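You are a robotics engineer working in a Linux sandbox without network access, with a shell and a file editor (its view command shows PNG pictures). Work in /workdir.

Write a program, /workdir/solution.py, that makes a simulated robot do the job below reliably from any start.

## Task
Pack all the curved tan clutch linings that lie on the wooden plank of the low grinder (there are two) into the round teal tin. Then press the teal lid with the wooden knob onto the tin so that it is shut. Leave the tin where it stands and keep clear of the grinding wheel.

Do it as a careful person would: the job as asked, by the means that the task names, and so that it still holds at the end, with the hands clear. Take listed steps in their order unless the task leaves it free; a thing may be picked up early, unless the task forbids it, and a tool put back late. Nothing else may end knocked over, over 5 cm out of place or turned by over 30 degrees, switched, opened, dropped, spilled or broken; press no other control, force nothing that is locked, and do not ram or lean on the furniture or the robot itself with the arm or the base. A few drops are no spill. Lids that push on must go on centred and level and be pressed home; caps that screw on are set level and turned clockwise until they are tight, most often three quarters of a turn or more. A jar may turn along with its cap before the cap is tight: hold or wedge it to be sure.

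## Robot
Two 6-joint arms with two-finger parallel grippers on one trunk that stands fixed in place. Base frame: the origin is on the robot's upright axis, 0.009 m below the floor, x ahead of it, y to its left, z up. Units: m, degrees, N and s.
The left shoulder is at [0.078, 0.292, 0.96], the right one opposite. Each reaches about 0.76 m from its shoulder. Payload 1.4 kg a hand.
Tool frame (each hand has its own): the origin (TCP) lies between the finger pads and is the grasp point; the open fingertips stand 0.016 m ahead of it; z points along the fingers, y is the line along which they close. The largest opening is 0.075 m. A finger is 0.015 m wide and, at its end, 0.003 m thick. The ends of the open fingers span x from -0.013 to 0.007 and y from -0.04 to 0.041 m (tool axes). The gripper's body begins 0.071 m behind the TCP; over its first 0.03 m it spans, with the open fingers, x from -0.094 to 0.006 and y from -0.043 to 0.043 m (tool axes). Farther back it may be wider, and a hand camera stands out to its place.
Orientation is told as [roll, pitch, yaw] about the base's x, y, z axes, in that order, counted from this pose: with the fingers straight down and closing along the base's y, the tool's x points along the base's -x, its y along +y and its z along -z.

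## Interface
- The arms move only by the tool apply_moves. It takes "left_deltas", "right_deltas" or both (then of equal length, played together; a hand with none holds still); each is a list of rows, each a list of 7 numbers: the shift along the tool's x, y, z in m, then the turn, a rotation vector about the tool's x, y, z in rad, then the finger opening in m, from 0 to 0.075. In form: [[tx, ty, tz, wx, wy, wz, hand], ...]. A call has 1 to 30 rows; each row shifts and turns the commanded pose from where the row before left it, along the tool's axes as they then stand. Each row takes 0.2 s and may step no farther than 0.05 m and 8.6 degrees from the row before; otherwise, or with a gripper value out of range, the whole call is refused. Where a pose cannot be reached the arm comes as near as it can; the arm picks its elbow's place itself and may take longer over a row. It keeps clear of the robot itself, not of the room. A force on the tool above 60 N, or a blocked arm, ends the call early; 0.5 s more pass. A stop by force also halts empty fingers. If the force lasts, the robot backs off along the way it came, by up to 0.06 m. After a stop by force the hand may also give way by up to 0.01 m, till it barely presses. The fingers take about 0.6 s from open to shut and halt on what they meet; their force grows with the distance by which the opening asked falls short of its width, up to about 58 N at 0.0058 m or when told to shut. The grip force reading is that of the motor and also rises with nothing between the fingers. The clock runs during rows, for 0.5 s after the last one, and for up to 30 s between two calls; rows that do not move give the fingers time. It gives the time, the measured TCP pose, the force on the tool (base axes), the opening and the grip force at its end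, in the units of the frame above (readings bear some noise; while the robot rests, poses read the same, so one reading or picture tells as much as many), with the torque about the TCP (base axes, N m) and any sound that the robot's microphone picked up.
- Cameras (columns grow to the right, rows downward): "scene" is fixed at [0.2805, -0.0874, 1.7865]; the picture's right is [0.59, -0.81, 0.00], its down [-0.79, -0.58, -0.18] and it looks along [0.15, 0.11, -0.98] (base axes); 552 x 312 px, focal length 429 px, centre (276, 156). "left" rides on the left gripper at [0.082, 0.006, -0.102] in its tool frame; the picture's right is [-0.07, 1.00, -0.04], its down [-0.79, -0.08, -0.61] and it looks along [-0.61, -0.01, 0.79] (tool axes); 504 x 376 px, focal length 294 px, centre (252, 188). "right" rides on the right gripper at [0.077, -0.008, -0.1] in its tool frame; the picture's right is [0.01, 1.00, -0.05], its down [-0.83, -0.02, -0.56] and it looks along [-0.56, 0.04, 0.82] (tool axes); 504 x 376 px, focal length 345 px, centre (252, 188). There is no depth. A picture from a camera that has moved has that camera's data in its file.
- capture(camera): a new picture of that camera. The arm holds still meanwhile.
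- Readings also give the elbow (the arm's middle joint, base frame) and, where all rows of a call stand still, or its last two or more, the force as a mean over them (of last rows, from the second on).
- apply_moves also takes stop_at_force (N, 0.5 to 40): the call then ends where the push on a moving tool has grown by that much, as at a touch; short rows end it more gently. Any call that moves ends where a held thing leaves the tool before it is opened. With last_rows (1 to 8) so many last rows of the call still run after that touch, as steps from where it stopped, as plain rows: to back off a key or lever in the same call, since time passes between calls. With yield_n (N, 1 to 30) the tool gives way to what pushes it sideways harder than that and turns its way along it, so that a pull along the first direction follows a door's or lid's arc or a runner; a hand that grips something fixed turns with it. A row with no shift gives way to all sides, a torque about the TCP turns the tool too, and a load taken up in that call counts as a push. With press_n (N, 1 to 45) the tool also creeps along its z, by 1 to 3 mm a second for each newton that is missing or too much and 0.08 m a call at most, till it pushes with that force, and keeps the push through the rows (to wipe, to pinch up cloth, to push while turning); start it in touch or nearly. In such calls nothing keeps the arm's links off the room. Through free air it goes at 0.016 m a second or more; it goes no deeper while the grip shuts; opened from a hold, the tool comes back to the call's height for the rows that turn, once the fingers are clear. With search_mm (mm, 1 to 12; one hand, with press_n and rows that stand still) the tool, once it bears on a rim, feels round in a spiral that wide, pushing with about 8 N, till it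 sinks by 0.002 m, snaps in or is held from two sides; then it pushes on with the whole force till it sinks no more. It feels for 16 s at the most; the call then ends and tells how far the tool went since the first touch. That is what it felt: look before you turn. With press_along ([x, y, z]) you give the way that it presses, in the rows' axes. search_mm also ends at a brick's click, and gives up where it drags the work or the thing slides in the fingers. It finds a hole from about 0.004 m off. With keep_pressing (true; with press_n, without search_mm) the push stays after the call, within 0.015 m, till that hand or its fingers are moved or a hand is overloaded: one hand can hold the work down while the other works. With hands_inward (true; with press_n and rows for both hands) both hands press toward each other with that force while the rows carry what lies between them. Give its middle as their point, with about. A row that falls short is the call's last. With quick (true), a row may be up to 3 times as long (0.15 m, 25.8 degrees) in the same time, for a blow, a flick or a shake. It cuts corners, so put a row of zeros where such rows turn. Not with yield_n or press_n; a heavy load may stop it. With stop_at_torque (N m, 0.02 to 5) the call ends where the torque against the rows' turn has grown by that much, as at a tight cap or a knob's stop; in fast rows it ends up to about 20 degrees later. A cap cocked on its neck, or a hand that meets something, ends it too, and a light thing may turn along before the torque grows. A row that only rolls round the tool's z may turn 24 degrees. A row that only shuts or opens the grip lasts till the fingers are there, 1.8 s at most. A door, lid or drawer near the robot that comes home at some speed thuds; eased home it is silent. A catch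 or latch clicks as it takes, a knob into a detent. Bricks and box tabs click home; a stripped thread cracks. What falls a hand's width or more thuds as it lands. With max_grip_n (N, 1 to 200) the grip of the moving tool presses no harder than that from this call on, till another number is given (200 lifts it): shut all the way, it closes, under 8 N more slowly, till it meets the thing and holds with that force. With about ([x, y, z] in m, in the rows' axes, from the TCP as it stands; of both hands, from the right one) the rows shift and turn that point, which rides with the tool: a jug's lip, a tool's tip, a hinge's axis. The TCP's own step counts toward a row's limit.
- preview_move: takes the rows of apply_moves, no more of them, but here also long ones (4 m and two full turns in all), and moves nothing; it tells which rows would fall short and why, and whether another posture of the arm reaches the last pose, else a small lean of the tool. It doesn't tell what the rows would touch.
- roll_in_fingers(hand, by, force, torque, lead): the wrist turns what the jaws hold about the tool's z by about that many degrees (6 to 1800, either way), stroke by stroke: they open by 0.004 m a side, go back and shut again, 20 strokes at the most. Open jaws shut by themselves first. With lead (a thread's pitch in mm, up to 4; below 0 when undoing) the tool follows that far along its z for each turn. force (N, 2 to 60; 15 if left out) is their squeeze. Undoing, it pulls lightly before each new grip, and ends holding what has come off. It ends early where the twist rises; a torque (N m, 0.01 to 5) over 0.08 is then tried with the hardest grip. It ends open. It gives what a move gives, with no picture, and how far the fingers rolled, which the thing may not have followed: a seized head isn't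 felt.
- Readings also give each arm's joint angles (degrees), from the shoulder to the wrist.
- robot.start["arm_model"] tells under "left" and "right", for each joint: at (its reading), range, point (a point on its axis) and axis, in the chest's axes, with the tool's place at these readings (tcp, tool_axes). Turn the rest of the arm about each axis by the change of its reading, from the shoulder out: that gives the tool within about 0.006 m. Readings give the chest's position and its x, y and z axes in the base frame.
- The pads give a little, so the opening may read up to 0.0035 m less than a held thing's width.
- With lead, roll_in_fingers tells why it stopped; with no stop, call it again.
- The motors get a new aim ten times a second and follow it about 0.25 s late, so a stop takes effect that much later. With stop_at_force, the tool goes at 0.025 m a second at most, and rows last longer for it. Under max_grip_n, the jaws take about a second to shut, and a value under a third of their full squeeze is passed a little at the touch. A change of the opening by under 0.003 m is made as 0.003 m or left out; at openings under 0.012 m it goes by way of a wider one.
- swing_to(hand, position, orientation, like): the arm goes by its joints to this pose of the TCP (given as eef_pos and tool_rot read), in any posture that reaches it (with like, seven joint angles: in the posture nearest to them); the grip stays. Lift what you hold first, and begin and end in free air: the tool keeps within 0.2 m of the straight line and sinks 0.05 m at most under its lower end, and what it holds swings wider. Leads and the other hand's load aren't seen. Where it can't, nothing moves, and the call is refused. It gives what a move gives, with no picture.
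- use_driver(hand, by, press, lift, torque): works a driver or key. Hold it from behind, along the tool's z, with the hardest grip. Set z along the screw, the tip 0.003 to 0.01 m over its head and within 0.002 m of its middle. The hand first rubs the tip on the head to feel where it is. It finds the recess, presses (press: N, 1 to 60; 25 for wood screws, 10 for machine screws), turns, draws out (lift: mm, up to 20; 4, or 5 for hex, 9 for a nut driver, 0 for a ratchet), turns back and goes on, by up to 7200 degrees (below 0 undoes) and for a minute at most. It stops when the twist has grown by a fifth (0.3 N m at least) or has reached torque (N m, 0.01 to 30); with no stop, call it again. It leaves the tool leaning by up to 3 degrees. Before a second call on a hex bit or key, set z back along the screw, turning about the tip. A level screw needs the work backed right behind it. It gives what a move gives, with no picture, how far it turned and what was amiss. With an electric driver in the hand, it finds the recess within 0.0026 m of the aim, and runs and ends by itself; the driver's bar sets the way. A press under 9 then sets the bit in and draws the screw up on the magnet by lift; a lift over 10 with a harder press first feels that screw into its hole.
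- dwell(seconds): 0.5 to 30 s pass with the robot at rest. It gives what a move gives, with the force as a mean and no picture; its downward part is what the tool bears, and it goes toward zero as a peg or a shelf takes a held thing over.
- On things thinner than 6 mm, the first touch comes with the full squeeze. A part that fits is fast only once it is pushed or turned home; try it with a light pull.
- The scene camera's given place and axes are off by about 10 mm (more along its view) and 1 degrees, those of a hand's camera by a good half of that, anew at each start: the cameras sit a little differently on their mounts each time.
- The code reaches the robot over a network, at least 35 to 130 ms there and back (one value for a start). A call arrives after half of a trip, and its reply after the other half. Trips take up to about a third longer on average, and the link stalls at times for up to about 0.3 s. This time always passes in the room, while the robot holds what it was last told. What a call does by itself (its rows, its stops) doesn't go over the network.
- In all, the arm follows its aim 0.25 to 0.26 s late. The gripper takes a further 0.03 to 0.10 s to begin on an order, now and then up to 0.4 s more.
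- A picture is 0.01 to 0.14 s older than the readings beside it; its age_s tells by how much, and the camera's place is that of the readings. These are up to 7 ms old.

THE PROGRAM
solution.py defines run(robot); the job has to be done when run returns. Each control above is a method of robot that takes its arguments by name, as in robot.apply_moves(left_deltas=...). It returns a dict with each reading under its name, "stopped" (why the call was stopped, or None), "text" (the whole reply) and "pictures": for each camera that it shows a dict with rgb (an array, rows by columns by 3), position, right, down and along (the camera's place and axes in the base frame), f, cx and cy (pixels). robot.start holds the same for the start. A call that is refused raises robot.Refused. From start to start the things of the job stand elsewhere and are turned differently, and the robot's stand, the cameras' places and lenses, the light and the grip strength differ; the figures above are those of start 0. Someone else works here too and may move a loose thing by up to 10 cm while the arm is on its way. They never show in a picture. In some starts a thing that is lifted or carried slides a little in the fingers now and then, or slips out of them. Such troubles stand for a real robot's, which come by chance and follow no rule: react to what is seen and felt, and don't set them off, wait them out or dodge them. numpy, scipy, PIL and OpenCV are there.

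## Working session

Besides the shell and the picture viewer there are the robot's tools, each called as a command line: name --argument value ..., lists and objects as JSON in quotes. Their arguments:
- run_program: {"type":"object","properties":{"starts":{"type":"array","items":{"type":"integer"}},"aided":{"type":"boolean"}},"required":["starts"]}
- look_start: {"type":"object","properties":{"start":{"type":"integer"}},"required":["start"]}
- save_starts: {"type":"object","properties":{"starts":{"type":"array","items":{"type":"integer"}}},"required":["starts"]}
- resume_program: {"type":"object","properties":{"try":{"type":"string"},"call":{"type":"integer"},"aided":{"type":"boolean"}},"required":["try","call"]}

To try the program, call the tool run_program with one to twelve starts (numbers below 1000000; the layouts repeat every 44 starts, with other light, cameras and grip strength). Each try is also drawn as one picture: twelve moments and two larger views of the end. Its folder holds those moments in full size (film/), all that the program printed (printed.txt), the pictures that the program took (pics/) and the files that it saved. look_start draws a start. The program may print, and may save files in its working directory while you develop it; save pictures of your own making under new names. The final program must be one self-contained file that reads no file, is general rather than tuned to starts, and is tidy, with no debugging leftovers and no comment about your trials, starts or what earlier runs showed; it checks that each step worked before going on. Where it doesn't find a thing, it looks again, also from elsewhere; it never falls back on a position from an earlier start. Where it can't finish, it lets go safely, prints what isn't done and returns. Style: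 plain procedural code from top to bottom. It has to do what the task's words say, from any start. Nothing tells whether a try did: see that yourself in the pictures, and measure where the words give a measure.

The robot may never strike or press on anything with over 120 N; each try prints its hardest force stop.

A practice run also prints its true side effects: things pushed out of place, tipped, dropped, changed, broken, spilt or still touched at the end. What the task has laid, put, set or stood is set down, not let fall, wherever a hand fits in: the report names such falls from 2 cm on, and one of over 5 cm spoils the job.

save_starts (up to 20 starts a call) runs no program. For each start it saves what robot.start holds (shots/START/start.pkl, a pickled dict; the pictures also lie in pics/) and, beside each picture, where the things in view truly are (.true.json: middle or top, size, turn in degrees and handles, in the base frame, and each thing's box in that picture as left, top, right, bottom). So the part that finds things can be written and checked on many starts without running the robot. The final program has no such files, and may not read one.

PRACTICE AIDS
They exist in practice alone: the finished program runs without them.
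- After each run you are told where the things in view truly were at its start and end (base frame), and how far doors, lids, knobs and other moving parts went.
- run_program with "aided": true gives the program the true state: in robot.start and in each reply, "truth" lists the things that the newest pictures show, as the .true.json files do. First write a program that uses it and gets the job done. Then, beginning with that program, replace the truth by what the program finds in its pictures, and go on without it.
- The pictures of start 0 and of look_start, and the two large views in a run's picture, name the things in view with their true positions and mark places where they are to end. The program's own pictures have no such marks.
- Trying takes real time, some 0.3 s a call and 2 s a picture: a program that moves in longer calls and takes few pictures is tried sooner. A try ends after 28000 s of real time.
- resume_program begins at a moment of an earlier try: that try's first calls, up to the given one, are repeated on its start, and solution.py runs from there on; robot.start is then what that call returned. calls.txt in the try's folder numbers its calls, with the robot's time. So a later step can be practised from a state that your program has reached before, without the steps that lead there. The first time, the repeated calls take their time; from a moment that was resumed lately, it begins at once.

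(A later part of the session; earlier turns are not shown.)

run_program --starts '[8810,13200,13202,13203,13205,13208,13211,13212,13213,13214,13215,13216]'

```text
start 8810: the program ran to its end; ended at 182 s after 96 calls; force stops 0; side effects: none; picture: runs/042_start8810/film.png
truly, at the start (base frame, m): clutch lining middle [0.518, -0.16, 0.551], turned 89.0 degrees; packing tin middle [0.536, -0.047, 0.569], turned -97.0 degrees; clutch lining middle [0.472, -0.096, 0.551], turned -76.0 degrees; low grinder wheel middle [0.658, -0.339, 0.669], turned to -0.0 degrees (shut 0.0, open 360.0); lid middle [0.65, -0.02, 0.566], turned -97.0 degrees
truly, at the end (base frame, m): packing tin middle [0.536, -0.046, 0.569], turned -97.0 degrees; low grinder wheel middle [0.658, -0.339, 0.669], turned to -0.0 degrees (shut 0.0, open 360.0); low grinder switch middle [0.609, -0.375, 0.582], turned to -12.0 degrees (shut -12.0, open 12.0); lid middle [0.536, -0.046, 0.602], turned -110.0 degrees
truly, parts that move: low grinder wheel turns from 0 (shut) to 360 (open) degrees: -0 at the start, -0 to -0 on the way, -0 at the end; low grinder switch turns from -12 (shut) to 12 (open) degrees: -12 at the start, -12 to -12 on the way, -12 at the end
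Both linings are in the tin and its lid is pressed home.

start 13200: the program ran to its end; ended at 245 s after 123 calls; force stops 0; side effects: none; picture: runs/042_start13200/film.png
truly, at the start (base frame, m): clutch lining middle [0.567, -0.068, 0.565], turned 173.0 degrees; packing tin middle [0.525, 0.007, 0.584], turned -90.0 degrees; clutch lining middle [0.464, -0.039, 0.565], turned -73.0 degrees; lid middle [0.634, 0.048, 0.581], turned -90.0 degrees; low grinder wheel middle [0.682, -0.268, 0.684], turned to -0.0 degrees (shut 0.0, open 360.0); low grinder switch middle [0.638, -0.309, 0.596], turned to -12.0 degrees (shut -12.0, open 12.0)
truly, at the end (base frame, m): packing tin middle [0.524, 0.007, 0.584], turned -90.0 degrees; low grinder wheel middle [0.682, -0.268, 0.684], turned to -0.0 degrees (shut 0.0, open 360.0); fan rotor middle [0.181, -0.473, 0.544], turned to 0.0 degrees (shut 0.0, open 360.0); low grinder switch middle [0.638, -0.309, 0.596], turned to -12.0 degrees (shut -12.0, open 12.0); lid middle [0.524, 0.007, 0.617], turned -91.0 degrees
truly, parts that move: low grinder wheel turns from 0 (shut) to 360 (open) degrees: -0 at the start, -0 to -0 on the way, -0 at the end; low grinder switch turns from -12 (shut) to 12 (open) degrees: -12 at the start, -12 to -12 on the way, -12 at the end; fan rotor turns from 0 (shut) to 360 (open) degrees: 0 at the start, 0 to 0 on the way, 0 at the end
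Both linings are in the tin and its lid is pressed home.

start 13202: the program ran to its end; ended at 189 s after 105 calls; force stops 0; side effects: none; picture: runs/042_start13202/film.png
truly, at the start (base frame, m): clutch lining middle [0.483, -0.01, 0.557], turned -168.0 degrees; packing tin middle [0.473, 0.089, 0.575], turned -87.0 degrees; clutch lining middle [0.412, 0.041, 0.557], turned -73.0 degrees; lid middle [0.581, 0.135, 0.572], turned -87.0 degrees; low grinder wheel middle [0.644, -0.178, 0.675], turned to -0.0 degrees (shut 0.0, open 360.0)
truly, at the end (base frame, m): packing tin middle [0.473, 0.089, 0.575], turned -87.0 degrees; low grinder wheel middle [0.644, -0.178, 0.675], turned to -0.0 degrees (shut 0.0, open 360.0); lid middle [0.473, 0.089, 0.608], turned -88.0 degrees; low grinder switch middle [0.603, -0.221, 0.587], turned to -12.0 degrees (shut -12.0, open 12.0); fan rotor middle [0.154, -0.408, 0.535], turned to 0.0 degrees (shut 0.0, open 360.0)
truly, parts that move: low grinder wheel turns from 0 (shut) to 360 (open) degrees: -0 at the start, -0 to -0 on the way, -0 at the end; fan rotor turns from 0 (shut) to 360 (open) degrees: 0 at the start, 0 to 0 on the way, 0 at the end; low grinder switch turns from -12 (shut) to 12 (open) degrees: -12 at the start, -12 to -12 on the way, -12 at the end
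Both linings are in the tin and its lid is pressed home.

start 13203: the program ran to its end; ended at 208 s after 103 calls; force stops 0; side effects: none; picture: runs/042_start13203/film.png
truly, at the start (base frame, m): clutch lining middle [0.492, -0.089, 0.555], turned 138.0 degrees; packing tin middle [0.481, 0.023, 0.574], turned -91.0 degrees; clutch lining middle [0.422, -0.033, 0.555], turned -59.0 degrees; low grinder wheel middle [0.634, -0.255, 0.674], turned to -0.0 degrees (shut 0.0, open 360.0); low grinder switch middle [0.59, -0.295, 0.586], turned to -12.0 degrees (shut -12.0, open 12.0); lid middle [0.591, 0.062, 0.57], turned -91.0 degrees
truly, at the end (base frame, m): packing tin middle [0.479, 0.024, 0.574], turned -91.0 degrees; low grinder wheel middle [0.634, -0.255, 0.674], turned to -0.0 degrees (shut 0.0, open 360.0); low grinder switch middle [0.59, -0.295, 0.586], turned to -12.0 degrees (shut -12.0, open 12.0); lid middle [0.479, 0.024, 0.607], turned -91.0 degrees; fan rotor middle [0.13, -0.452, 0.534], turned to 0.0 degrees (shut 0.0, open 360.0)
truly, parts that move: low grinder wheel turns from 0 (shut) to 360 (open) degrees: -0 at the start, -0 to -0 on the way, -0 at the end; low grinder switch turns from -12 (shut) to 12 (open) degrees: -12 at the start, -12 to -12 on the way, -12 at the end; fan rotor turns from 0 (shut) to 360 (open) degrees: 0 at the start, 0 to 0 on the way, 0 at the end
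Both linings are in the tin and its lid is pressed home.

start 13205: the program ran to its end; ended at 185 s after 94 calls; force stops 0; side effects: none; picture: runs/042_start13205/film.png
truly, at the start (base frame, m): clutch lining middle [0.551, -0.124, 0.566], turned -23.0 degrees; packing tin middle [0.551, -0.031, 0.584], turned -92.0 degrees; clutch lining middle [0.482, -0.064, 0.566], turned -71.0 degrees; low grinder wheel middle [0.699, -0.311, 0.684], turned to -0.0 degrees (shut 0.0, open 360.0); fan rotor middle [0.192, -0.5, 0.544], turned to 0.0 degrees (shut 0.0, open 360.0)
truly, at the end (base frame, m): packing tin middle [0.551, -0.031, 0.584], turned -92.0 degrees; low grinder wheel middle [0.699, -0.311, 0.684], turned to -0.0 degrees (shut 0.0, open 360.0); low grinder switch middle [0.654, -0.351, 0.596], turned to -12.0 degrees (shut -12.0, open 12.0); lid middle [0.551, -0.031, 0.617], turned -92.0 degrees; fan rotor middle [0.192, -0.5, 0.544], turned to 0.0 degrees (shut 0.0, open 360.0)
truly, parts that move: low grinder wheel turns from 0 (shut) to 360 (open) degrees: -0 at the start, -0 to -0 on the way, -0 at the end; fan rotor turns from 0 (shut) to 360 (open) degrees: 0 at the start, 0 to 0 on the way, 0 at the end; low grinder switch turns from -12 (shut) to 12 (open) degrees: -12 at the start, -12 to -12 on the way, -12 at the end
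Both linings are in the tin and its lid is pressed home.

start 13208: the program ran to its end; ended at 197 s after 108 calls; force stops 0; side effects: none; picture: runs/042_start13208/film.png
truly, at the start (base frame, m): clutch lining middle [0.513, -0.029, 0.552], turned 147.0 degrees; packing tin middle [0.497, 0.064, 0.571], turned -84.0 degrees; clutch lining middle [0.442, 0.008, 0.552], turned -48.0 degrees; low grinder wheel middle [0.681, -0.194, 0.671], turned to -0.0 degrees (shut 0.0, open 360.0); lid middle [0.602, 0.116, 0.568], turned -84.0 degrees
truly, at the end (base frame, m): packing tin middle [0.496, 0.064, 0.571], turned -84.0 degrees; fan rotor middle [0.203, -0.448, 0.531], turned to 0.0 degrees (shut 0.0, open 360.0); lid middle [0.496, 0.064, 0.604], turned -84.0 degrees; low grinder wheel middle [0.681, -0.194, 0.671], turned to -0.0 degrees (shut 0.0, open 360.0); low grinder switch middle [0.641, -0.239, 0.583], turned to -12.0 degrees (shut -12.0, open 12.0)
truly, parts that move: low grinder wheel turns from 0 (shut) to 360 (open) degrees: -0 at the start, -0 to -0 on the way, -0 at the end; fan rotor turns from 0 (shut) to 360 (open) degrees: 0 at the start, 0 to 0 on the way, 0 at the end; low grinder switch turns from -12 (shut) to 12 (open) degrees: -12 at the start, -12 to -12 on the way, -12 at the end
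Both linings are in the tin and its lid is pressed home.

start 13211: the program ran to its end; ended at 201 s after 103 calls; force stops 0; side effects: none; picture: runs/042_start13211/film.png
truly, at the start (base frame, m): clutch lining middle [0.513, -0.111, 0.559], turned -60.0 degrees; packing tin middle [0.516, -0.001, 0.577], turned -95.0 degrees; clutch lining middle [0.443, -0.03, 0.559], turned -94.0 degrees; low grinder wheel middle [0.645, -0.29, 0.678], turned to -0.0 degrees (shut 0.0, open 360.0); low grinder switch middle [0.598, -0.327, 0.59], turned to -12.0 degrees (shut -12.0, open 12.0); lid middle [0.63, 0.029, 0.574], turned -95.0 degrees
truly, at the end (base frame, m): packing tin middle [0.518, 0.0, 0.577], turned -96.0 degrees; low grinder wheel middle [0.645, -0.29, 0.678], turned to -0.0 degrees (shut 0.0, open 360.0); low grinder switch middle [0.598, -0.327, 0.59], turned to -12.0 degrees (shut -12.0, open 12.0); lid middle [0.518, 0.0, 0.61], turned -95.0 degrees; fan rotor middle [0.126, -0.444, 0.538], turned to 0.0 degrees (shut 0.0, open 360.0)
truly, parts that move: low grinder wheel turns from 0 (shut) to 360 (open) degrees: -0 at the start, -0 to -0 on the way, -0 at the end; low grinder switch turns from -12 (shut) to 12 (open) degrees: -12 at the start, -12 to -12 on the way, -12 at the end; fan rotor turns from 0 (shut) to 360 (open) degrees: 0 at the start, 0 to 0 on the way, 0 at the end
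Both linings are in the tin and its lid is pressed home.

start 13212: the program ran to its end; ended at 171 s after 97 calls; force stops 0; side effects: none; picture: runs/042_start13212/film.png
truly, at the start (base frame, m): clutch lining middle [0.528, -0.103, 0.561], turned -31.0 degrees; packing tin middle [0.512, 0.006, 0.579], turned -89.0 degrees; clutch lining middle [0.444, -0.037, 0.561], turned -74.0 degrees; lid middle [0.621, 0.048, 0.576], turned -89.0 degrees; low grinder wheel middle [0.672, -0.267, 0.679], turned to -0.0 degrees (shut 0.0, open 360.0); low grinder switch middle [0.629, -0.309, 0.592], turned to -12.0 degrees (shut -12.0, open 12.0)
truly, at the end (base frame, m): packing tin middle [0.512, 0.006, 0.579], turned -90.0 degrees; low grinder wheel middle [0.672, -0.267, 0.679], turned to -0.0 degrees (shut 0.0, open 360.0); low grinder switch middle [0.629, -0.309, 0.592], turned to -12.0 degrees (shut -12.0, open 12.0); lid middle [0.512, 0.006, 0.612], turned -91.0 degrees
truly, parts that move: low grinder wheel turns from 0 (shut) to 360 (open) degrees: -0 at the start, -0 to -0 on the way, -0 at the end; low grinder switch turns from -12 (shut) to 12 (open) degrees: -12 at the start, -12 to -12 on the way, -12 at the end; fan rotor turns from 0 (shut) to 360 (open) degrees: 0 at the start, 0 to 0 on the way, 0 at the end
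Both linings are in the tin and its lid is pressed home.

start 13213: the program ran to its end; ended at 188 s after 102 calls; force stops 0; side effects: none; picture: runs/042_start13213/film.png
truly, at the start (base frame, m): clutch lining middle [0.492, -0.033, 0.563], turned -139.0 degrees; packing tin middle [0.466, 0.057, 0.581], turned -90.0 degrees; clutch lining middle [0.405, 0.011, 0.563], turned -71.0 degrees; low grinder wheel middle [0.622, -0.219, 0.681], turned to -0.0 degrees (shut 0.0, open 360.0); low grinder switch middle [0.578, -0.26, 0.593], turned to -12.0 degrees (shut -12.0, open 12.0); lid middle [0.576, 0.097, 0.578], turned -90.0 degrees
truly, at the end (base frame, m): packing tin middle [0.466, 0.057, 0.581], turned -90.0 degrees; low grinder wheel middle [0.622, -0.219, 0.681], turned to -0.0 degrees (shut 0.0, open 360.0); low grinder switch middle [0.578, -0.26, 0.593], turned to -12.0 degrees (shut -12.0, open 12.0); lid middle [0.466, 0.057, 0.614], turned -90.0 degrees
truly, parts that move: low grinder wheel turns from 0 (shut) to 360 (open) degrees: -0 at the start, -0 to -0 on the way, -0 at the end; low grinder switch turns from -12 (shut) to 12 (open) degrees: -12 at the start, -12 to -12 on the way, -12 at the end; fan rotor turns from 0 (shut) to 360 (open) degrees: 0 at the start, 0 to 0 on the way, 0 at the end
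Both linings are in the tin and its lid is pressed home.

start 13214: the program ran to its end; ended at 179 s after 95 calls; force stops 0; side effects: none; picture: runs/042_start13214/film.png
truly, at the start (base frame, m): clutch lining middle [0.476, -0.035, 0.555], turned 8.0 degrees; packing tin middle [0.461, 0.067, 0.574], turned -84.0 degrees; clutch lining middle [0.414, 0.009, 0.555], turned -51.0 degrees; low grinder wheel middle [0.646, -0.19, 0.674], turned to -0.0 degrees (shut 0.0, open 360.0); lid middle [0.566, 0.119, 0.571], turned -84.0 degrees; low grinder switch middle [0.607, -0.236, 0.586], turned to -12.0 degrees (shut -12.0, open 12.0)
truly, at the end (base frame, m): packing tin middle [0.462, 0.068, 0.574], turned -84.0 degrees; lid middle [0.462, 0.068, 0.607], turned -84.0 degrees; low grinder wheel middle [0.646, -0.19, 0.674], turned to -0.0 degrees (shut 0.0, open 360.0); low grinder switch middle [0.607, -0.236, 0.586], turned to -12.0 degrees (shut -12.0, open 12.0); fan rotor middle [0.169, -0.446, 0.534], turned to 0.0 degrees (shut 0.0, open 360.0)
truly, parts that move: low grinder wheel turns from 0 (shut) to 360 (open) degrees: -0 at the start, -0 to -0 on the way, -0 at the end; low grinder switch turns from -12 (shut) to 12 (open) degrees: -12 at the start, -12 to -12 on the way, -12 at the end; fan rotor turns from 0 (shut) to 360 (open) degrees: 0 at the start, 0 to 0 on the way, 0 at the end
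Both linings are in the tin and its lid is pressed home.

start 13215: the program ran to its end; ended at 198 s after 105 calls; force stops 0; side effects: none; picture: runs/042_start13215/film.png
truly, at the start (base frame, m): clutch lining middle [0.535, -0.034, 0.559], turned -2.0 degrees; packing tin middle [0.51, 0.069, 0.578], turned -83.0 degrees; clutch lining middle [0.446, 0.02, 0.559], turned -70.0 degrees; lid middle [0.615, 0.121, 0.575], turned -83.0 degrees; low grinder wheel middle [0.697, -0.187, 0.678], turned to -0.0 degrees (shut 0.0, open 360.0); low grinder switch middle [0.658, -0.233, 0.59], turned to -12.0 degrees (shut -12.0, open 12.0)
truly, at the end (base frame, m): packing tin middle [0.505, 0.067, 0.578], turned -84.0 degrees; lid middle [0.505, 0.067, 0.611], turned -84.0 degrees; fan rotor middle [0.222, -0.446, 0.538], turned to 0.0 degrees (shut 0.0, open 360.0); low grinder wheel middle [0.697, -0.187, 0.678], turned to -0.0 degrees (shut 0.0, open 360.0); low grinder switch middle [0.658, -0.233, 0.59], turned to -12.0 degrees (shut -12.0, open 12.0)
truly, parts that move: low grinder wheel turns from 0 (shut) to 360 (open) degrees: -0 at the start, -0 to -0 on the way, -0 at the end; low grinder switch turns from -12 (shut) to 12 (open) degrees: -12 at the start, -12 to -12 on the way, -12 at the end; fan rotor turns from 0 (shut) to 360 (open) degrees: 0 at the start, 0 to 0 on the way, 0 at the end
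Both linings are in the tin and its lid is pressed home.

start 13216: the program ran to its end; ended at 187 s after 103 calls; force stops 0; side effects: none; picture: runs/042_start13216/film.png
truly, at the start (base frame, m): clutch lining middle [0.551, -0.071, 0.565], turned 164.0 degrees; packing tin middle [0.541, 0.03, 0.584], turned -90.0 degrees; clutch lining middle [0.479, -0.01, 0.565], turned -70.0 degrees; low grinder wheel middle [0.698, -0.246, 0.684], turned to -0.0 degrees (shut 0.0, open 360.0); low grinder switch middle [0.654, -0.287, 0.596], turned to -12.0 degrees (shut -12.0, open 12.0); fan rotor middle [0.197, -0.449, 0.544], turned to 0.0 degrees (shut 0.0, open 360.0); lid middle [0.651, 0.07, 0.581], turned -90.0 degrees
truly, at the end (base frame, m): packing tin middle [0.541, 0.029, 0.584], turned -90.0 degrees; low grinder wheel middle [0.698, -0.246, 0.684], turned to -0.0 degrees (shut 0.0, open 360.0); fan rotor middle [0.197, -0.449, 0.544], turned to 0.0 degrees (shut 0.0, open 360.0); low grinder switch middle [0.654, -0.287, 0.596], turned to -12.0 degrees (shut -12.0, open 12.0); lid middle [0.541, 0.029, 0.617], turned -91.0 degrees
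truly, parts that move: low grinder wheel turns from 0 (shut) to 360 (open) degrees: -0 at the start, -0 to -0 on the way, -0 at the end; low grinder switch turns from -12 (shut) to 12 (open) degrees: -12 at the start, -12 to -12 on the way, -12 at the end; fan rotor turns from 0 (shut) to 360 (open) degrees: 0 at the start, 0 to 0 on the way, 0 at the end
Both linings are in the tin and its lid is pressed home.
```

```bash
cd /workdir && wc -l src/p*.py && cat mk.sh && cat src/devtail.py && grep -n "DEV" src/p*.py | wc -l
```

```text
  296 src/p1.py
  233 src/p2.py
  439 src/p3.py
  277 src/p4.py
  175 src/p5.py
   23 src/p9.py
 1443 total
#!/bin/bash
cd /workdir; cat src/p*.py "$@" src/devtail.py > solution.py


import pickle, time, traceback
np.set_printoptions(precision=4, suppress=True, linewidth=200)
LOG = []; TRACKS = []; T0 = time.time(); CLOCK = [0]; WORLD = []
def debug_track(**k): TRACKS.append(k)
def debug(text, w=None, view=None):
    if view is not None:
        im = np.ascontiguousarray(LOG[-1][2]['pictures'][view.arm.hand]['rgb'][..., ::-1]); C = inv(camera_pose(view, w.x))
        def dot(q, c):
            if abs(q).max() < 2000: cv2.circle(im, tuple((q * 4).round().astype(int).tolist()), 4, c, -1, 8, 2)
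        for r in TRACKS:
            text += f" {r['name']}:{r['share']:.2f}/{r['visible'].sum()}/{np.median(abs(r['misses'])):.2f}"
            for q, vis, u in zip(r['pixels'], r['visible'], r['use']): dot(q, (0, 255, 255) if u else (0, 0, 255) if vis else (255, 0, 0))
        TRACKS.clear()
        for s in w.linings:
            for q in project(view, carry(C @ lining_pose(w, s), arch(np.linspace(-1, 1, 7)[:, None], [-1, 1]).reshape(-1, 3))): dot(q, (255, 0, 255))
        for q in project(view, carry(inv(view.arm.mount), view.arm.load[:, :3])): dot(q, (0, 255, 0))
        cv2.imwrite(f"v{len(LOG) - 1:03d}_{view.arm.hand}.jpg", im[::-1, ::-1], [1, 92])
    print(f"[{len(LOG) - 1} t={CLOCK[0]:.0f}] {text}", file=open("dbg.txt", "a"))
def peek(w, arm):
    import copy
    r = w.robot; view = read_view(capture(w, arm.hand)); w.robot = None; v = copy.deepcopy(w); w.robot = r
    debug("peek"); look(v, v.arms[arm.hand == 'right'], view)
def wheel_gap(w, arm, path):
    if 'grinder' in w.things:
        C, r = body(arm, path, np.vstack([hand_balls(arm, arm.width), arm.load])); g = (distances(w, C)['grinder'] - r).min(1) * 1000
        if g.min() < 9.5: debug(f"WHEEL {g.min():.0f} at {g.argmin()}/{len(g)}")
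class Rec:
    def __init__(s, r): s.r = r; s.start = r.start; s.Refused = r.Refused; LOG.append(('start', {}, r.start))
    def __getattr__(s, n):
        f = getattr(s.r, n)
        def g(**k):
            o = f(**k); LOG.append((n, k, o)); CLOCK[0] = o.get('t', CLOCK[0]); return o
        return g
real_run = run; real_begin = begin
def begin(r): WORLD.append(real_begin(r)); return WORLD[0]
def run(robot):
    try: real_run(Rec(robot))
    except Exception: print(traceback.format_exc()[-700:])
    finally:
        pickle.dump(LOG, open('log.pkl', 'wb')); debug(f"end real {time.time() - T0:.0f} s")
        WORLD[0].robot = None; pickle.dump(WORLD[0], open('world.pkl', 'wb'))
29
```

```bash
cd /workdir && cat src/p1.py src/p2.py
```

```text
"""Pack the two clutch linings into the teal tin and press its lid on.

The arms' readings are some degrees off, so every hand picture is matched against the outlines
of the tin, the lid and the blue ring on the grinding wheel. A Kalman filter turns these matches
into the things' places and the arms' joint errors. Every pose and path is planned against a
solid model of the grinder, the tin, the lid and the other arm. Lengths are in m, angles in rad.
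"""
from contextlib import suppress
from types import SimpleNamespace as Record

import cv2
import numpy as np
from numpy.linalg import inv, norm
from scipy.linalg import block_diag
from scipy.ndimage import uniform_filter1d
from scipy.spatial.distance import cdist
from scipy.spatial.transform import Rotation

X, Y, UP = np.eye(3)
RANDOM = np.random.default_rng(0)
NO_LOAD = np.zeros((0, 4))
ROUGH_HAND = np.array([[-0.02, 0, -0.04, 0.07], [0, 0, -0.13, 0.11]])  # two balls round a whole hand
JOINTS = [0, 1, 3, 4, 5, 6]
OPEN = 0.075
TRUNK_RADIUS = 0.17

TIN_RADIUS, TIN_HEIGHT = 0.0477, 0.05
LID_RADIUS, LID_HEIGHT, KNOB_HEIGHT = 0.0501, 0.044, 0.039
LID_HOME = -0.014  # height of the shut lid's lower edge over the tin's rim
LID_WEIGHT = 0.9  # N
LID_STROKE = [(0.013, 0.006, 0.1), (0.004, 0.006, 0.1), (-0.001, 0.006, 0.1), (-0.003, 0.002, 0.1), (-0.005, -0.003, 0.09),
              (-0.008, -0.002, 0.04), (-0.011, -0.001, 0)]  # height, distance short of the tin's axis, and tilt
LID_PROFILE = np.array([[50.1, 0.5], [50.1, 15.5], [49.3, 17.3], [46.5, 20], [43, 21.2], [35, 22.3],
                        [22, 23.4], [8, 24]]) / 1000  # radius and height, from skirt to knob
LINING_RADIUS, LINING_HALF_ARC, LINING_WIDTH, LINING_HEIGHT = 0.054, 0.61, 0.02, 0.013
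LINING_BOX = np.array([[-0.031, -0.01, -0.03], [0.031, 0.01, LINING_HEIGHT]])
HUB = np.array([0, 0, 0.125])  # grinder frame: origin on the plank under the wheel, x to the motor
GRINDER_PARTS = [(0.1, -0.013, 0.013), (0.04, -0.02, 0), (0.018, -0.04, 0), (0.01, -0.048, 0),
                 (0.1, 0.06, 0.45)]  # radius and extent along the shaft: wheel, flange, nut, shaft, motor
PLANK_LOW, PLANK_HIGH = np.array([-0.195, -0.09, -0.05]), np.array([0.6, 0.17, 0])
PLANK_END = np.array([-0.11, 0.03, 0])  # middle of the plank's free part
MARGINS = {"grinder": (0.006, 0.013), "tin": (-0.004, 0.005), "lid": (-0.004, 0.005),
           "lining": (-0.003, 0.004)}  # the gaps that count as none and as ample
PICTURE_ERROR = np.array([0.0005, 0.0005, 0.007, 0.015, 0.015, 0.015])  # of one outline: across, in scale, in turn
FRICTION = np.radians([0.2, 0.75, 0.5, 0.45, 0.37, 0.33])  # how far each joint trails its command
DEAD_BAND = np.array([1.2, 2, 2, 4, 3, 5]) / 1000  # joint moves too small to be worth a change of lead
STIFFNESS = np.array([80, 80, 80, 11, 10, 10])  # N m for each rad by which a command leads its joint
FINGER_OUTLINE = np.array([[6, 55.5, -36], [6, 45.4, -11.3], [6, 40.7, 16], [6, 38.2, 16],
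                           [-7.2, 38.2, 16.7], [-44.1, 38.2, -35.5]]) / 1000  # open, tool frame


class Stuck(Exception):
    """The job cannot be carried on."""


# ---------------------------------------------------------------- geometry

def unit(v):
    return v / (norm(v, axis=-1, keepdims=True) + 1e-12)


def along(amounts, axis):
    return np.multiply.outer(amounts, axis)


def xyz(x, y, z):
    return np.stack(np.broadcast_arrays(x, y, z), -1)


def polar(radius, angle, height):
    return xyz(radius * np.cos(angle), radius * np.sin(angle), height)


def frame(shift=(0, 0, 0), turn=(0, 0, 0)):
    """One or many 4x4 poses from shifts and rotation vectors."""
    shift, turn = np.broadcast_arrays(shift, turn)
    pose = np.tile(np.eye(4), (shift.size // 3, 1, 1))
    pose[:, :3, :3] = Rotation.from_rotvec(turn.astype(float).reshape(-1, 3)).as_matrix()
    pose[:, :3, 3] = shift.reshape(-1, 3)
    return pose.reshape(shift.shape[:-1] + (4, 4))


def carry(pose, points):
    return points @ np.swapaxes(pose[..., :3, :3], -1, -2) + pose[..., None, :3, 3]


def turn_of(pose):
    return Rotation.from_matrix(pose[..., :3, :3]).as_rotvec()


def steps_between(poses):
    """Shifts and rotation vectors from each pose to the next."""
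    steps = inv(poses[:-1]) @ poses[1:]
    return steps[:, :3, 3], turn_of(steps)


def subdivide(corners, counts):
    parts = [np.linspace(a, b, n, endpoint=False) for a, b, n in zip(corners, corners[1:], counts)]
    return np.vstack(parts + [corners[-1]])


def slopes(function, x):
    return (function(x + 1e-5 * np.eye(len(x))) - function(x)).T / 1e-5


def scatter(count, low, high):
    return RANDOM.uniform(low, high, (count, len(low)))


def search(score, candidates, spread, rounds=7, shrink=0.65):
    """Climb from the best candidates by ever smaller random steps. Gives the winner and its score."""
    for step in range(rounds + 1):
        batches = np.array_split(candidates, 1 + len(candidates) // 500)
        scores = np.concatenate([score(batch) for batch in batches])
        best = candidates[np.argsort(-scores)[:max(3, int(24 * shrink ** (1.6 * step)))]]
        children = np.repeat(best, 240 // len(best), 0)
        candidates = np.vstack([best, children + RANDOM.normal(size=children.shape) * spread * shrink ** step])
    return best[0], scores.max()


# ---------------------------------------------------------------- arms

def read_pose(reply, hand):
    pose = frame(reply[hand + "_eef_pos"])
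    turn = Rotation.from_euler("xyz", reply[hand + "_tool_rot"], degrees=True)
    pose[:3, :3] = turn.as_matrix() @ np.diag([-1, 1, -1])
    return pose


def read_camera(picture):
    axes = np.column_stack([picture["right"], picture["down"], picture["along"]])
    return frame(picture["position"], turn_of(axes))


def links(arm, q):
    """How each link is displaced from the model's posture at the joint angles q."""
    poses = [np.eye(4)]
    for i, (point, axis) in enumerate(zip(arm.point, arm.axis)):
        poses.append(poses[-1] @ frame(point, along(q[..., i] - arm.at[i], axis)) @ frame(-point))
    return poses[1:]


def forward(arm, q):
    return links(arm, q)[-1] @ arm.tool


def inverse(arm, pose):
    """Joint angles for tool poses, and the length of reach that is left over."""
    x, y, z = pose[..., :3, 0], pose[..., :3, 1], pose[..., :3, 2]
    wrist = pose[..., :3, 3] + pose[..., :3, :3] @ arm.wrist - arm.point[0]
    heading = np.arctan2(wrist[..., 1], wrist[..., 0])
    out, side = polar(1, heading, 0), polar(1, heading + np.pi / 2, 0)
    lean = np.arcsin(np.clip((z * side).sum(-1), -1, 1))
    pitch = np.arctan2(z[..., 2], (z * out).sum(-1))
    hinge = np.cross(polar(np.cos(pitch), heading, np.sin(pitch)), side)
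    roll = np.arctan2((y * hinge).sum(-1), -(x * hinge).sum(-1))
    upper, fore, last = arm.lengths
    shoulder = arm.point[1] - arm.point[0]
    ahead = norm(wrist[..., :2], axis=-1) - norm(shoulder[:2]) - last * np.cos(pitch)
    above = wrist[..., 2] - shoulder[2] - last * np.sin(pitch)
    span = np.hypot(ahead, above)
    bend = np.arccos(np.clip((span ** 2 - upper ** 2 - fore ** 2) / (2 * upper * fore), -1, 1))
    lift = np.arctan2(above, ahead) + np.arctan2(fore * np.sin(bend), upper + fore * np.cos(bend))
    angles = np.stack([heading, lift, bend, pitch - lift + bend, lean, roll], -1)
    return angles * arm.sign + arm.zero, upper + fore - span


def lead_for(arm, force):
    """By how much the joints' commands must lead for the hand to exert this upward force."""
    return force * slopes(lambda q: forward(arm, q)[..., 2, 3], arm.q) / STIFFNESS


def read_arm(start, hand):
    model = {key: np.array(value, float) for key, value in start["arm_model"][hand].items()}
    chest = np.array(start["chest position"])
    point = model["point"][JOINTS] + chest
    tool = frame(model["tcp"] + chest, turn_of(model["tool_axes"].T))
    wrist = point[5] + tool[:3, 2] * ((point[4] - point[5]) @ tool[:3, 2])
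    arm = Record(hand=hand, point=point, axis=unit(model["axis"][JOINTS]), tool=tool, sign=1, zero=0,
                 at=np.radians(model["at"][JOINTS]), limits=np.radians(model["range"][JOINTS]).T,
                 wrist=carry(inv(tool), wrist)[0],
                 lengths=norm(np.diff([*point[1:4], wrist], axis=0), axis=1),
                 width=start[hand + "_width"], grip=OPEN,
                 load=NO_LOAD, lift=0, source=None, misses=0, postures=[], slots=[], doubt=0.03, grey=(0.02, 0.08),
                 lead=np.array([-FRICTION, FRICTION]), rising=np.zeros(6, int))
    angles = inverse(arm, forward(arm, np.array([arm.at, arm.at + 0.05])))[0]
    arm.sign = np.sign(angles[1] - angles[0])
    arm.zero = arm.at - arm.sign * angles[0]
    arm.q = arm.aim = inverse(arm, read_pose(start, hand))[0]
    picture = start["pictures"][hand]
    arm.mount = inv(read_pose(start, hand)) @ read_camera(picture)
    arm.field = np.array([picture["cx"], picture["cy"]]) / picture["f"]
    return arm


def hand_balls(arm, width):
    """Balls (x, y, z, radius) in the tool frame that stand for the gripper and its camera."""
    balls = []
    levels = [-0.064, -0.053, -0.04, -0.025, -0.011, 0.016]
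    for z in np.r_[np.linspace(0.015, -0.04, 11), -0.047, -0.054, -0.063]:
        back = np.interp(z, levels, [-0.093, -0.093, -0.059, -0.039, -0.027, -0.007])
        thick = np.interp(z, levels, [0.025, 0.023, 0.018, 0.012, 0.006, 0.002])
        outer = [(x, thick) for x in np.linspace(back, 0.005, 2 + int(-back / 0.016))]
        for x, y in outer + [(back, 0.001), (0.005, 0.001)]:
            balls += [[x, side * (width / 2 + y), z, 0.001] for side in (-1, 1)]
    balls += [[x, y, -0.078, 0.009] for x in np.linspace(-0.086, -0.002, 5) for y in np.linspace(-0.035, 0.035, 5)]
    balls += [[-0.044, 0, z, 0.031] for z in np.linspace(-0.105, -0.18, 4)] + [[-0.084, 0, -0.097, 0.014]]
    camera = arm.mount[:3, 3] - 0.014 * arm.mount[:3, 2]
    balls += [[*point, 0.007] for point in np.linspace([-0.01, 0, -0.118], camera, 6, endpoint=False)]
    return np.array(balls + [[*camera, 0.021]])


def body(arm, q, balls):
    """Centres and radii of the forearm's balls and of the given ones that ride on the tool."""
    poses = links(arm, q)
    wrist = carry(arm.tool, arm.wrist)[0]
    motor = unit(arm.point[4] - wrist)
    housing = np.array([wrist + 0.045 * motor, wrist + 0.07 * motor, (arm.point[3] + wrist) / 2 + 0.02 * motor])
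    centres = [carry(poses[2], np.linspace(arm.point[2], arm.point[3], 6)), carry(poses[3], housing),
               carry(poses[5] @ arm.tool, balls[:, :3])]
    return np.concatenate(centres, -2), np.r_[[0.046] * 6, [0.04] * 3, balls[:, 3]]


# ---------------------------------------------------------------- what is known

def add_unknowns(w, blend, shift, spread):
    """Add six numbers to the filter: a blend of earlier ones plus an uncertain shift."""
    size = len(w.x)
    grow = np.vstack([np.eye(size), blend])
    w.x, w.cov = grow @ w.x, grow @ w.cov @ grow.T
    slot = np.arange(size, size + 6)
    w.x[slot] += shift
    w.cov[slot, slot] += np.square(spread)
    return slot


def error_blend(w, arm, q):
    """Joint errors at a posture as a blend of those at pictured postures, and how far they may differ."""
    postures = np.array(arm.postures + [q])
    apart = cdist(postures, postures)
    kinship = 0.045 ** 2 + 0.012 ** 2 * np.exp(-apart / 1.5) + 0.0005 ** 2 * np.eye(len(apart))
    weights = np.linalg.solve(kinship[:-1, :-1], kinship[:-1, -1])
    blend = np.zeros((6, len(w.x)))
    for slot, weight in zip(arm.slots, weights):
        blend[range(6), slot] = weight
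    return blend, np.sqrt(kinship[-1, -1] - weights @ kinship[:-1, -1])


def note_posture(w, arm):
    if not arm.postures or norm(arm.q - arm.postures[-1]) > 0.001:
        blend, spread = error_blend(w, arm, arm.q)
        arm.slots.append(add_unknowns(w, blend, 0, spread))
        arm.postures.append(arm.q)


def joint_error(w, arm, q):
    return error_blend(w, arm, q)[0] @ w.x


def true_joints(w, arm):
    return arm.q + joint_error(w, arm, arm.q)


def tool_pose(w, arm):
    return forward(arm, true_joints(w, arm))


def camera_pose(view, x):
    return forward(view.arm, view.q + x[..., view.slot]) @ view.arm.mount


def thing_pose(w, name, x=None):
    x = w.x if x is None else x
    thing = w.things[name]
    pose = frame(x[..., thing.slot[:3]], x[..., thing.slot[3:]])
    if thing.holder:
        arm = thing.holder
        return forward(arm, arm.q + x @ error_blend(w, arm, arm.q)[0].T) @ thing.anchor @ pose
    return pose


def place_of(w, name):
    return thing_pose(w, name)[:3, 3]


def eye_height(w, camera):
    """How far a camera is above the plank."""
    return camera[..., 2, 3] - (place_of(w, "grinder")[2] if "grinder" in w.things else 0)


def loosen(w, name, across, upward=0.0, tilt=0.0):
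    """Allow for a thing having moved."""
    slot = w.things[name].slot
    w.cov[slot, slot] += np.square([across, across, upward, tilt, tilt, 0])


# ---------------------------------------------------------------- pictures

def read_view(picture):
    rgb = cv2.GaussianBlur(np.float32(picture["rgb"]), (0, 0), 0.7)
    cyan = (rgb[..., 1] + rgb[..., 2]) / 2
    cool = cyan - rgb[..., 0]
    sharp = cv2.GaussianBlur(norm(np.dstack(np.gradient(rgb, axis=(0, 1))), axis=-1), (0, 0), 1.2)
    teal = np.clip((cool / (np.minimum(cyan, 150) + 15) - 0.08) / 0.3, 0, 1)
    return Record(rgb=rgb, cool=cool, sharp=sharp, teal=teal,
                  f=picture["f"], centre=np.array([picture["cx"], picture["cy"]]) - 0.5)


def project(view, points):
    return view.centre + view.f * points[..., :2] / np.maximum(points[..., 2:], 1e-3)


def sample(image, pixels, outside=np.nan):
    grid = np.float32(pixels.reshape(-1, pixels.shape[-2], 2))
    values = cv2.remap(image, grid, None, cv2.INTER_LINEAR, borderValue=[outside] * 3)
    return values.reshape(pixels.shape[:-1] + image.shape[2:])


def edge_points(lines, eye):
    """Middles of the lines' pieces, and the directions that lead out of the shape as the eye sees it."""
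    points = np.concatenate([(line[..., 1:, :] + line[..., :-1, :]) / 2 for line in lines], -2)
    steps = np.concatenate([np.diff(line, axis=-2) for line in lines], -2)
    return points, unit(np.cross(steps, eye[..., None, :] - points))


def outline(name, seen):
    """Border of a thing's teal or blue part, or the tin's rim, given its pose in the camera's frame."""
    eye, angle = inv(seen)[..., :3, 3], np.linspace(0, 2 * np.pi, 41)
    if name == "grinder":
        return edge_points([HUB + xyz(-0.0127, 0.051 * np.sin(angle), 0.051 * np.cos(angle))], eye)
    if name == "rim":
        return edge_points([polar(TIN_RADIUS - 0.0004, angle, TIN_HEIGHT)], eye)
    radius = TIN_RADIUS if name == "tin" else LID_RADIUS
    away = np.maximum(norm(eye[..., :2], axis=-1, keepdims=True), 1e-3)
    facing = np.arctan2(eye[..., 1:2], eye[..., :1])
    half = np.arccos(np.minimum(radius / away, 1))
    near = facing + half * np.linspace(-1, 1, 25)
    wall = np.linspace(0.002, TIN_HEIGHT, 9) if name == "tin" else np.linspace(*LID_PROFILE[:2, 1], 4)
    lines = [polar(radius, near, wall[0]), polar(radius, facing + half, wall), polar(radius, facing - half, wall[::-1])]
    if name == "tin":
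        return edge_points(lines + [polar(radius, near[..., ::-1], TIN_HEIGHT)], eye)
    far = np.pi - (np.pi - half) * np.cos(np.linspace(0.05, np.pi - 0.05, 37))
    drop = np.maximum(eye[..., 2:, None], 0.03) - LID_PROFILE[1:, 1]
    crest = LID_PROFILE[1 + np.argmax((LID_PROFILE[1:, 0] - (away * np.cos(far))[..., None]) / drop, -1)]
    return edge_points(lines + [polar(crest[..., 0], facing + far, crest[..., 1])], eye)


def outline_score(view, name, seen):
    """Up to 1: how much more teal there is just inside the outline than outside, or how sharp the rim is."""
    points, outward = outline(name, seen)
    def probe(image, gap):
        return sample(image, project(view, carry(seen, points + outward * gap)))
    if name == "rim":
        return np.nan_to_num(np.tanh(probe(view.sharp, 0) / 20)).mean(-1)
    return np.nan_to_num(sum(probe(view.teal, -gap) - probe(view.teal, gap) for gap in (0.0015, 0.005))).mean(-1) / 2


def cover(w, view, skip=None):
    """For each pixel, the distance beyond which an arm or a known thing blocks the sight."""
    to_camera = inv(camera_pose(view, w.x))
    depth = np.full(view.teal.shape, 9, np.float32)
    for arm, q, slot, width in view.arms:
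        centres, radii = body(arm, q + w.x[slot], hand_balls(arm, width))
        centres = carry(to_camera, centres)
        for centre, radius, pixel in zip(centres, radii, project(view, centres)):
            if centre[2] > radius + 0.025:
                size = int(view.f * (radius + 0.005) / centre[2])
                cv2.circle(depth, np.int32(pixel).tolist(), size, float(norm(centre) - radius), -1)
    angle = np.linspace(0, 2 * np.pi, 32)[:, None]
    hulls = {"tin": polar(TIN_RADIUS + 0.002, angle, [0, TIN_HEIGHT + 0.001]),
             "lid": polar(np.array([0.052, 0.052, 0.025]), angle, [-0.001, 0.019, 0.025]),
             "lining": arch(np.linspace(-1.1, 1.1, 7)[:, None], [-1.2, 1.2], -0.003),
             "grinder": HUB + xyz([-0.013, 0.013], 0.102 * np.sin(angle), 0.102 * np.cos(angle))}
    poses = [(name, thing_pose(w, name)) for name in w.things] + [("lining", lining_pose(w, spot)) for spot in w.linings]
    solids = [(name, carry(to_camera @ pose, hulls[name].reshape(-1, 3))) for name, pose in poses if name != skip]
    blocks = [(points, norm(points.mean(0)) - (0.06 if name == "lid" else 0)) for name, points in solids]
    if eye_height(w, inv(to_camera)) < 0.005:
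        edge = xyz(np.linspace(PLANK_LOW[0], PLANK_HIGH[0], 200)[:, None], PLANK_LOW[1] + 0.015, [-0.05, 0.005])
        blocks.append((carry(to_camera @ thing_pose(w, "grinder"), edge.reshape(-1, 3)), 0))
    for points, distance in blocks:
        ahead = points[points[:, 2] > 0.01]
        if len(ahead) > 2:
            hull = cv2.convexHull(np.int32(project(view, ahead).round()))
            depth = np.minimum(depth, cv2.fillConvexPoly(np.full_like(depth, 9), hull, float(distance)))
    return depth


def in_sight(view, depth, points):
    return sample(depth, project(view, points), 0) > norm(points, axis=-1)


def find_edges(view, name, pixels, normals, reach):
    """Pixels to go along each normal to the outline's edge, and whether there is one."""
    steps = np.arange(-reach, reach + 0.1, 0.2)
    def profile(image, shift):
        return sample(image, pixels[:, None] + normals[:, None] * (steps + shift)[:, None])
    border = np.nan_to_num(profile(view.teal, -2.5) - profile(view.teal, 2.5)) > 0.3
    fall = (profile(view.cool, -1) - profile(view.cool, 1)) * border
    edge = np.nan_to_num(profile(view.sharp, 0) if name == "rim" else fall)
    best = edge.argmax(1)
    return steps[best], (edge.max(1) > 3) & (best > 0) & (best < len(steps) - 1)


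def gain(cov, slope, variance):
    return np.linalg.solve(slope @ cov @ slope.T + np.eye(len(slope)) * variance, slope @ cov).T


def together(w, x):
    """Whether the lid and the tin are so near that one must lie on the other."""
    return {"lid", "tin"} <= set(w.things) and norm((thing_pose(w, "lid", x) - thing_pose(w, "tin", x))[:3, 3]) < 0.085


def track(w, view, name, moved=0.0):
    """Look for an outline near where it is expected. If it is there, learn from it.

    Six more unknowns stand for this one picture's own error, which is largest in depth.
    """
    thing = "tin" if name == "rim" else name
    def seen(x):
        pose = inv(camera_pose(view, x)) @ thing_pose(w, thing, x[..., :-6])
        return frame(x[..., -6:-3] * [1, 1, 0] + x[..., -4:-3] * pose[..., :3, 3]) @ pose @ frame(turn=x[..., -3:])
    def deviation(x):
        step = inv(expected) @ seen(x)
        return np.concatenate([step[..., :3, 3], turn_of(step)], -1)
    def oddness(c):
        return np.sqrt((c @ inv(doubt + 1e-7 * np.eye(6)) * c).sum(-1))
    def score(c):
        return outline_score(view, name, expected @ frame(c[:, :3], c[:, 3:])) - 0.01 * oddness(c)
    prior, cov = np.r_[w.x, np.zeros(6)], block_diag(w.cov, np.diag(PICTURE_ERROR ** 2))
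    across = w.things[thing].slot[:2]
    cov[across, across] += moved ** 2
    expected, depth = seen(prior), cover(w, view, thing)
    slope = slopes(deviation, prior)
    doubt = slope @ cov @ slope.T
    unsure = np.trace(doubt[:3, :3]) > 0.04 ** 2 or name == "rim"
    least_shown = 0.5 if unsure else 0.25
    edge_on = name == "grinder" and unit(carry(expected, HUB)[0]) @ expected[:3, 0] < 0.2
    if edge_on or in_sight(view, depth, carry(expected, outline(name, expected)[0])).mean() < least_shown:
        return False
    options = RANDOM.multivariate_normal(np.zeros(6), 2 * doubt, 6000 if moved else 1000)
    best = search(score, options, np.minimum(np.diag(doubt) ** 0.5, [0.004] * 3 + [0.04] * 3), 5)[0]
    x = prior + gain(cov, slope, np.square([0.001] * 3 + [0.02] * 3)) @ best
    for reach in (8, 5, 3, 3):
        points, outward = outline(name, seen(x))
        pixels = project(view, carry(seen(x), points))
        normals = unit(project(view, carry(seen(x), points + 1e-4 * outward)) - pixels)
        gaps, found = find_edges(view, name, pixels, normals, reach)
        merged = sample(view.teal, pixels + 3 * normals, 0) > 0.6
        visible = in_sight(view, depth, carry(seen(x), points)) & (found | ~merged)
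        use = visible & found
        if use.sum() < 14 or visible.mean() < least_shown:
            return False
        slope = slopes(lambda x: (project(view, carry(seen(x), points[use])) * normals[use]).sum(-1), x)
        surprise, misses = gaps[use] + slope @ (x - prior), gaps[use]
        for _ in range(5):
            weight = gain(cov, slope, 1.5 ** 2 * (1 + (3 * misses / reach) ** 2) ** 2)
            misses = surprise - slope @ weight @ surprise
        x = prior + weight @ surprise
    share = np.where(abs(misses) < 1.2, 1, -0.5).sum() / visible.sum()
    odd = oddness(deviation(x))  # DEV
    debug_track(**locals())  # DEV
    if share < (0.48 if unsure else 0.15 if together(w, w.x) else 0.3) or unsure and together(w, x[:-6]) and not together(w, w.x):
        return False
    cov -= weight @ slope @ cov
    w.x, w.cov = x[:-6], (cov + cov.T)[:-6, :-6] / 2
    return True


def discover(w, view, name):
    """Search for a thing whose place is unknown. The tin and the grinder stand level with the others."""
    beside = "tin" if "tin" in w.things else "lid"
    to_camera, near = inv(camera_pose(view, w.x)), place_of(w, beside) + (0.03 if name == "lid" else 0) * UP
    extent = np.array({"lid": [0.2, 0.2, 0.035, 0.5, 0.5, 0], "tin": [0.28, 0.28, 0.02, 0, 0, 0],
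                       "grinder": [0.28, 0.28, 0.02, 0, 0, np.pi]}[name])
    unclaimed = Record(**dict(vars(view), teal=np.where(cover(w, view) < 9, np.nan, view.teal)))
    def score(c):
        seen = to_camera @ frame(near + c[:, :3], c[:, 3:])
        if name == "lid":
            dome = sample(view.teal, project(view, carry(seen, polar(0.03, np.arange(12) * np.pi / 6, 0.018))), 0)
            return outline_score(view, name, seen) * ((dome > 0.3).mean(1) > 0.7) * ((norm(c[:, :2], axis=1) > 0.06) | (c[:, 2] > 0))
        possible = norm(c[:, :2], axis=1) > 0.09 if name == "tin" else (seen[:, :3, 0] * seen[:, :3, 3]).sum(1) > 0.05
        return outline_score(unclaimed, name, seen) * possible
    best, quality = search(score, scatter(40000, -extent, extent), extent * [0.03, 0.03, 0.3, 0.3, 0.3, 0.08], 9)
    debug(f"discover {name} {quality:.2f}")  # DEV
    if quality < (0.55 if name == "lid" else 0.38):
        return False
    blend, spread = np.zeros((6, len(w.x))), extent * [0.1, 0.1, 0.6, 0.3, 0.3, 0.1]
    best[:3] += near
    if name != "lid":
        blend[2, w.things[beside].slot[2]], best[2], spread[2] = 1, 0, 3e-4
    w.things[name] = Record(slot=add_unknowns(w, blend, best, spread), holder=None)
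    if not track(w, view, name):
        del w.things[name]
    return name in w.things


def find_lid(picture):
    """The lid's rough place from one picture, or None."""
    view, camera = read_view(picture), read_camera(picture)
    rows, columns = np.nonzero(cv2.blur(view.teal, (13, 13)) > 0.3)
    if not len(rows):
        return None
    pick = RANDOM.integers(len(rows), size=20000)
    def place(c):
        rays = xyz(*((c[..., :2] - view.centre) / view.f).T, 1) @ camera[:3, :3].T
        return camera[:3, 3] + rays * (c[..., 2:] - camera[2, 3]) / rays[..., 2:]
    def score(c):
        return outline_score(view, "lid", inv(camera) @ frame(place(c))) * (norm(place(c)[:, :2], axis=1) < 0.85)
    candidates = xyz(columns[pick], rows[pick], RANDOM.uniform(0.4, 0.7, len(pick)))
    best, quality = search(score, candidates, [1.5, 1.5, 0.02])
    return place(best) if quality > 0.3 else None


def calibrate_mount(arm, views):
    """Shift the hand's camera on its mount until the open fingers' outline fits all the pictures."""
    finger = subdivide(FINGER_OUTLINE, [10, 10, 2, 4, 14])
    points, outward = edge_points([finger, (finger * [1, -1, 1])[::-1]], arm.mount[:3, 3])
    def score(shifts):
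        seen = inv(frame(shifts) @ arm.mount)
        inner, outer = (project(views[0], carry(seen, points + outward * side)) for side in (-gap, gap))
        steps = [norm(sample(view.rgb, inner, 0) - sample(view.rgb, outer, 0), axis=-1) for view in views]
        return np.log1p(np.array(steps) / 6).mean((0, 2))
    gap = 0.001
    shift = search(score, RANDOM.normal(size=(5000, 3)) * [0.005, 0.005, 0.009] @ arm.mount[:3, :3].T, 0.0015)[0]
    gap = 0.0004
    shift = search(score, shift + RANDOM.normal(size=(300, 3)) * 0.001, 0.0005)[0]
    arm.mount = frame(shift) @ arm.mount
```

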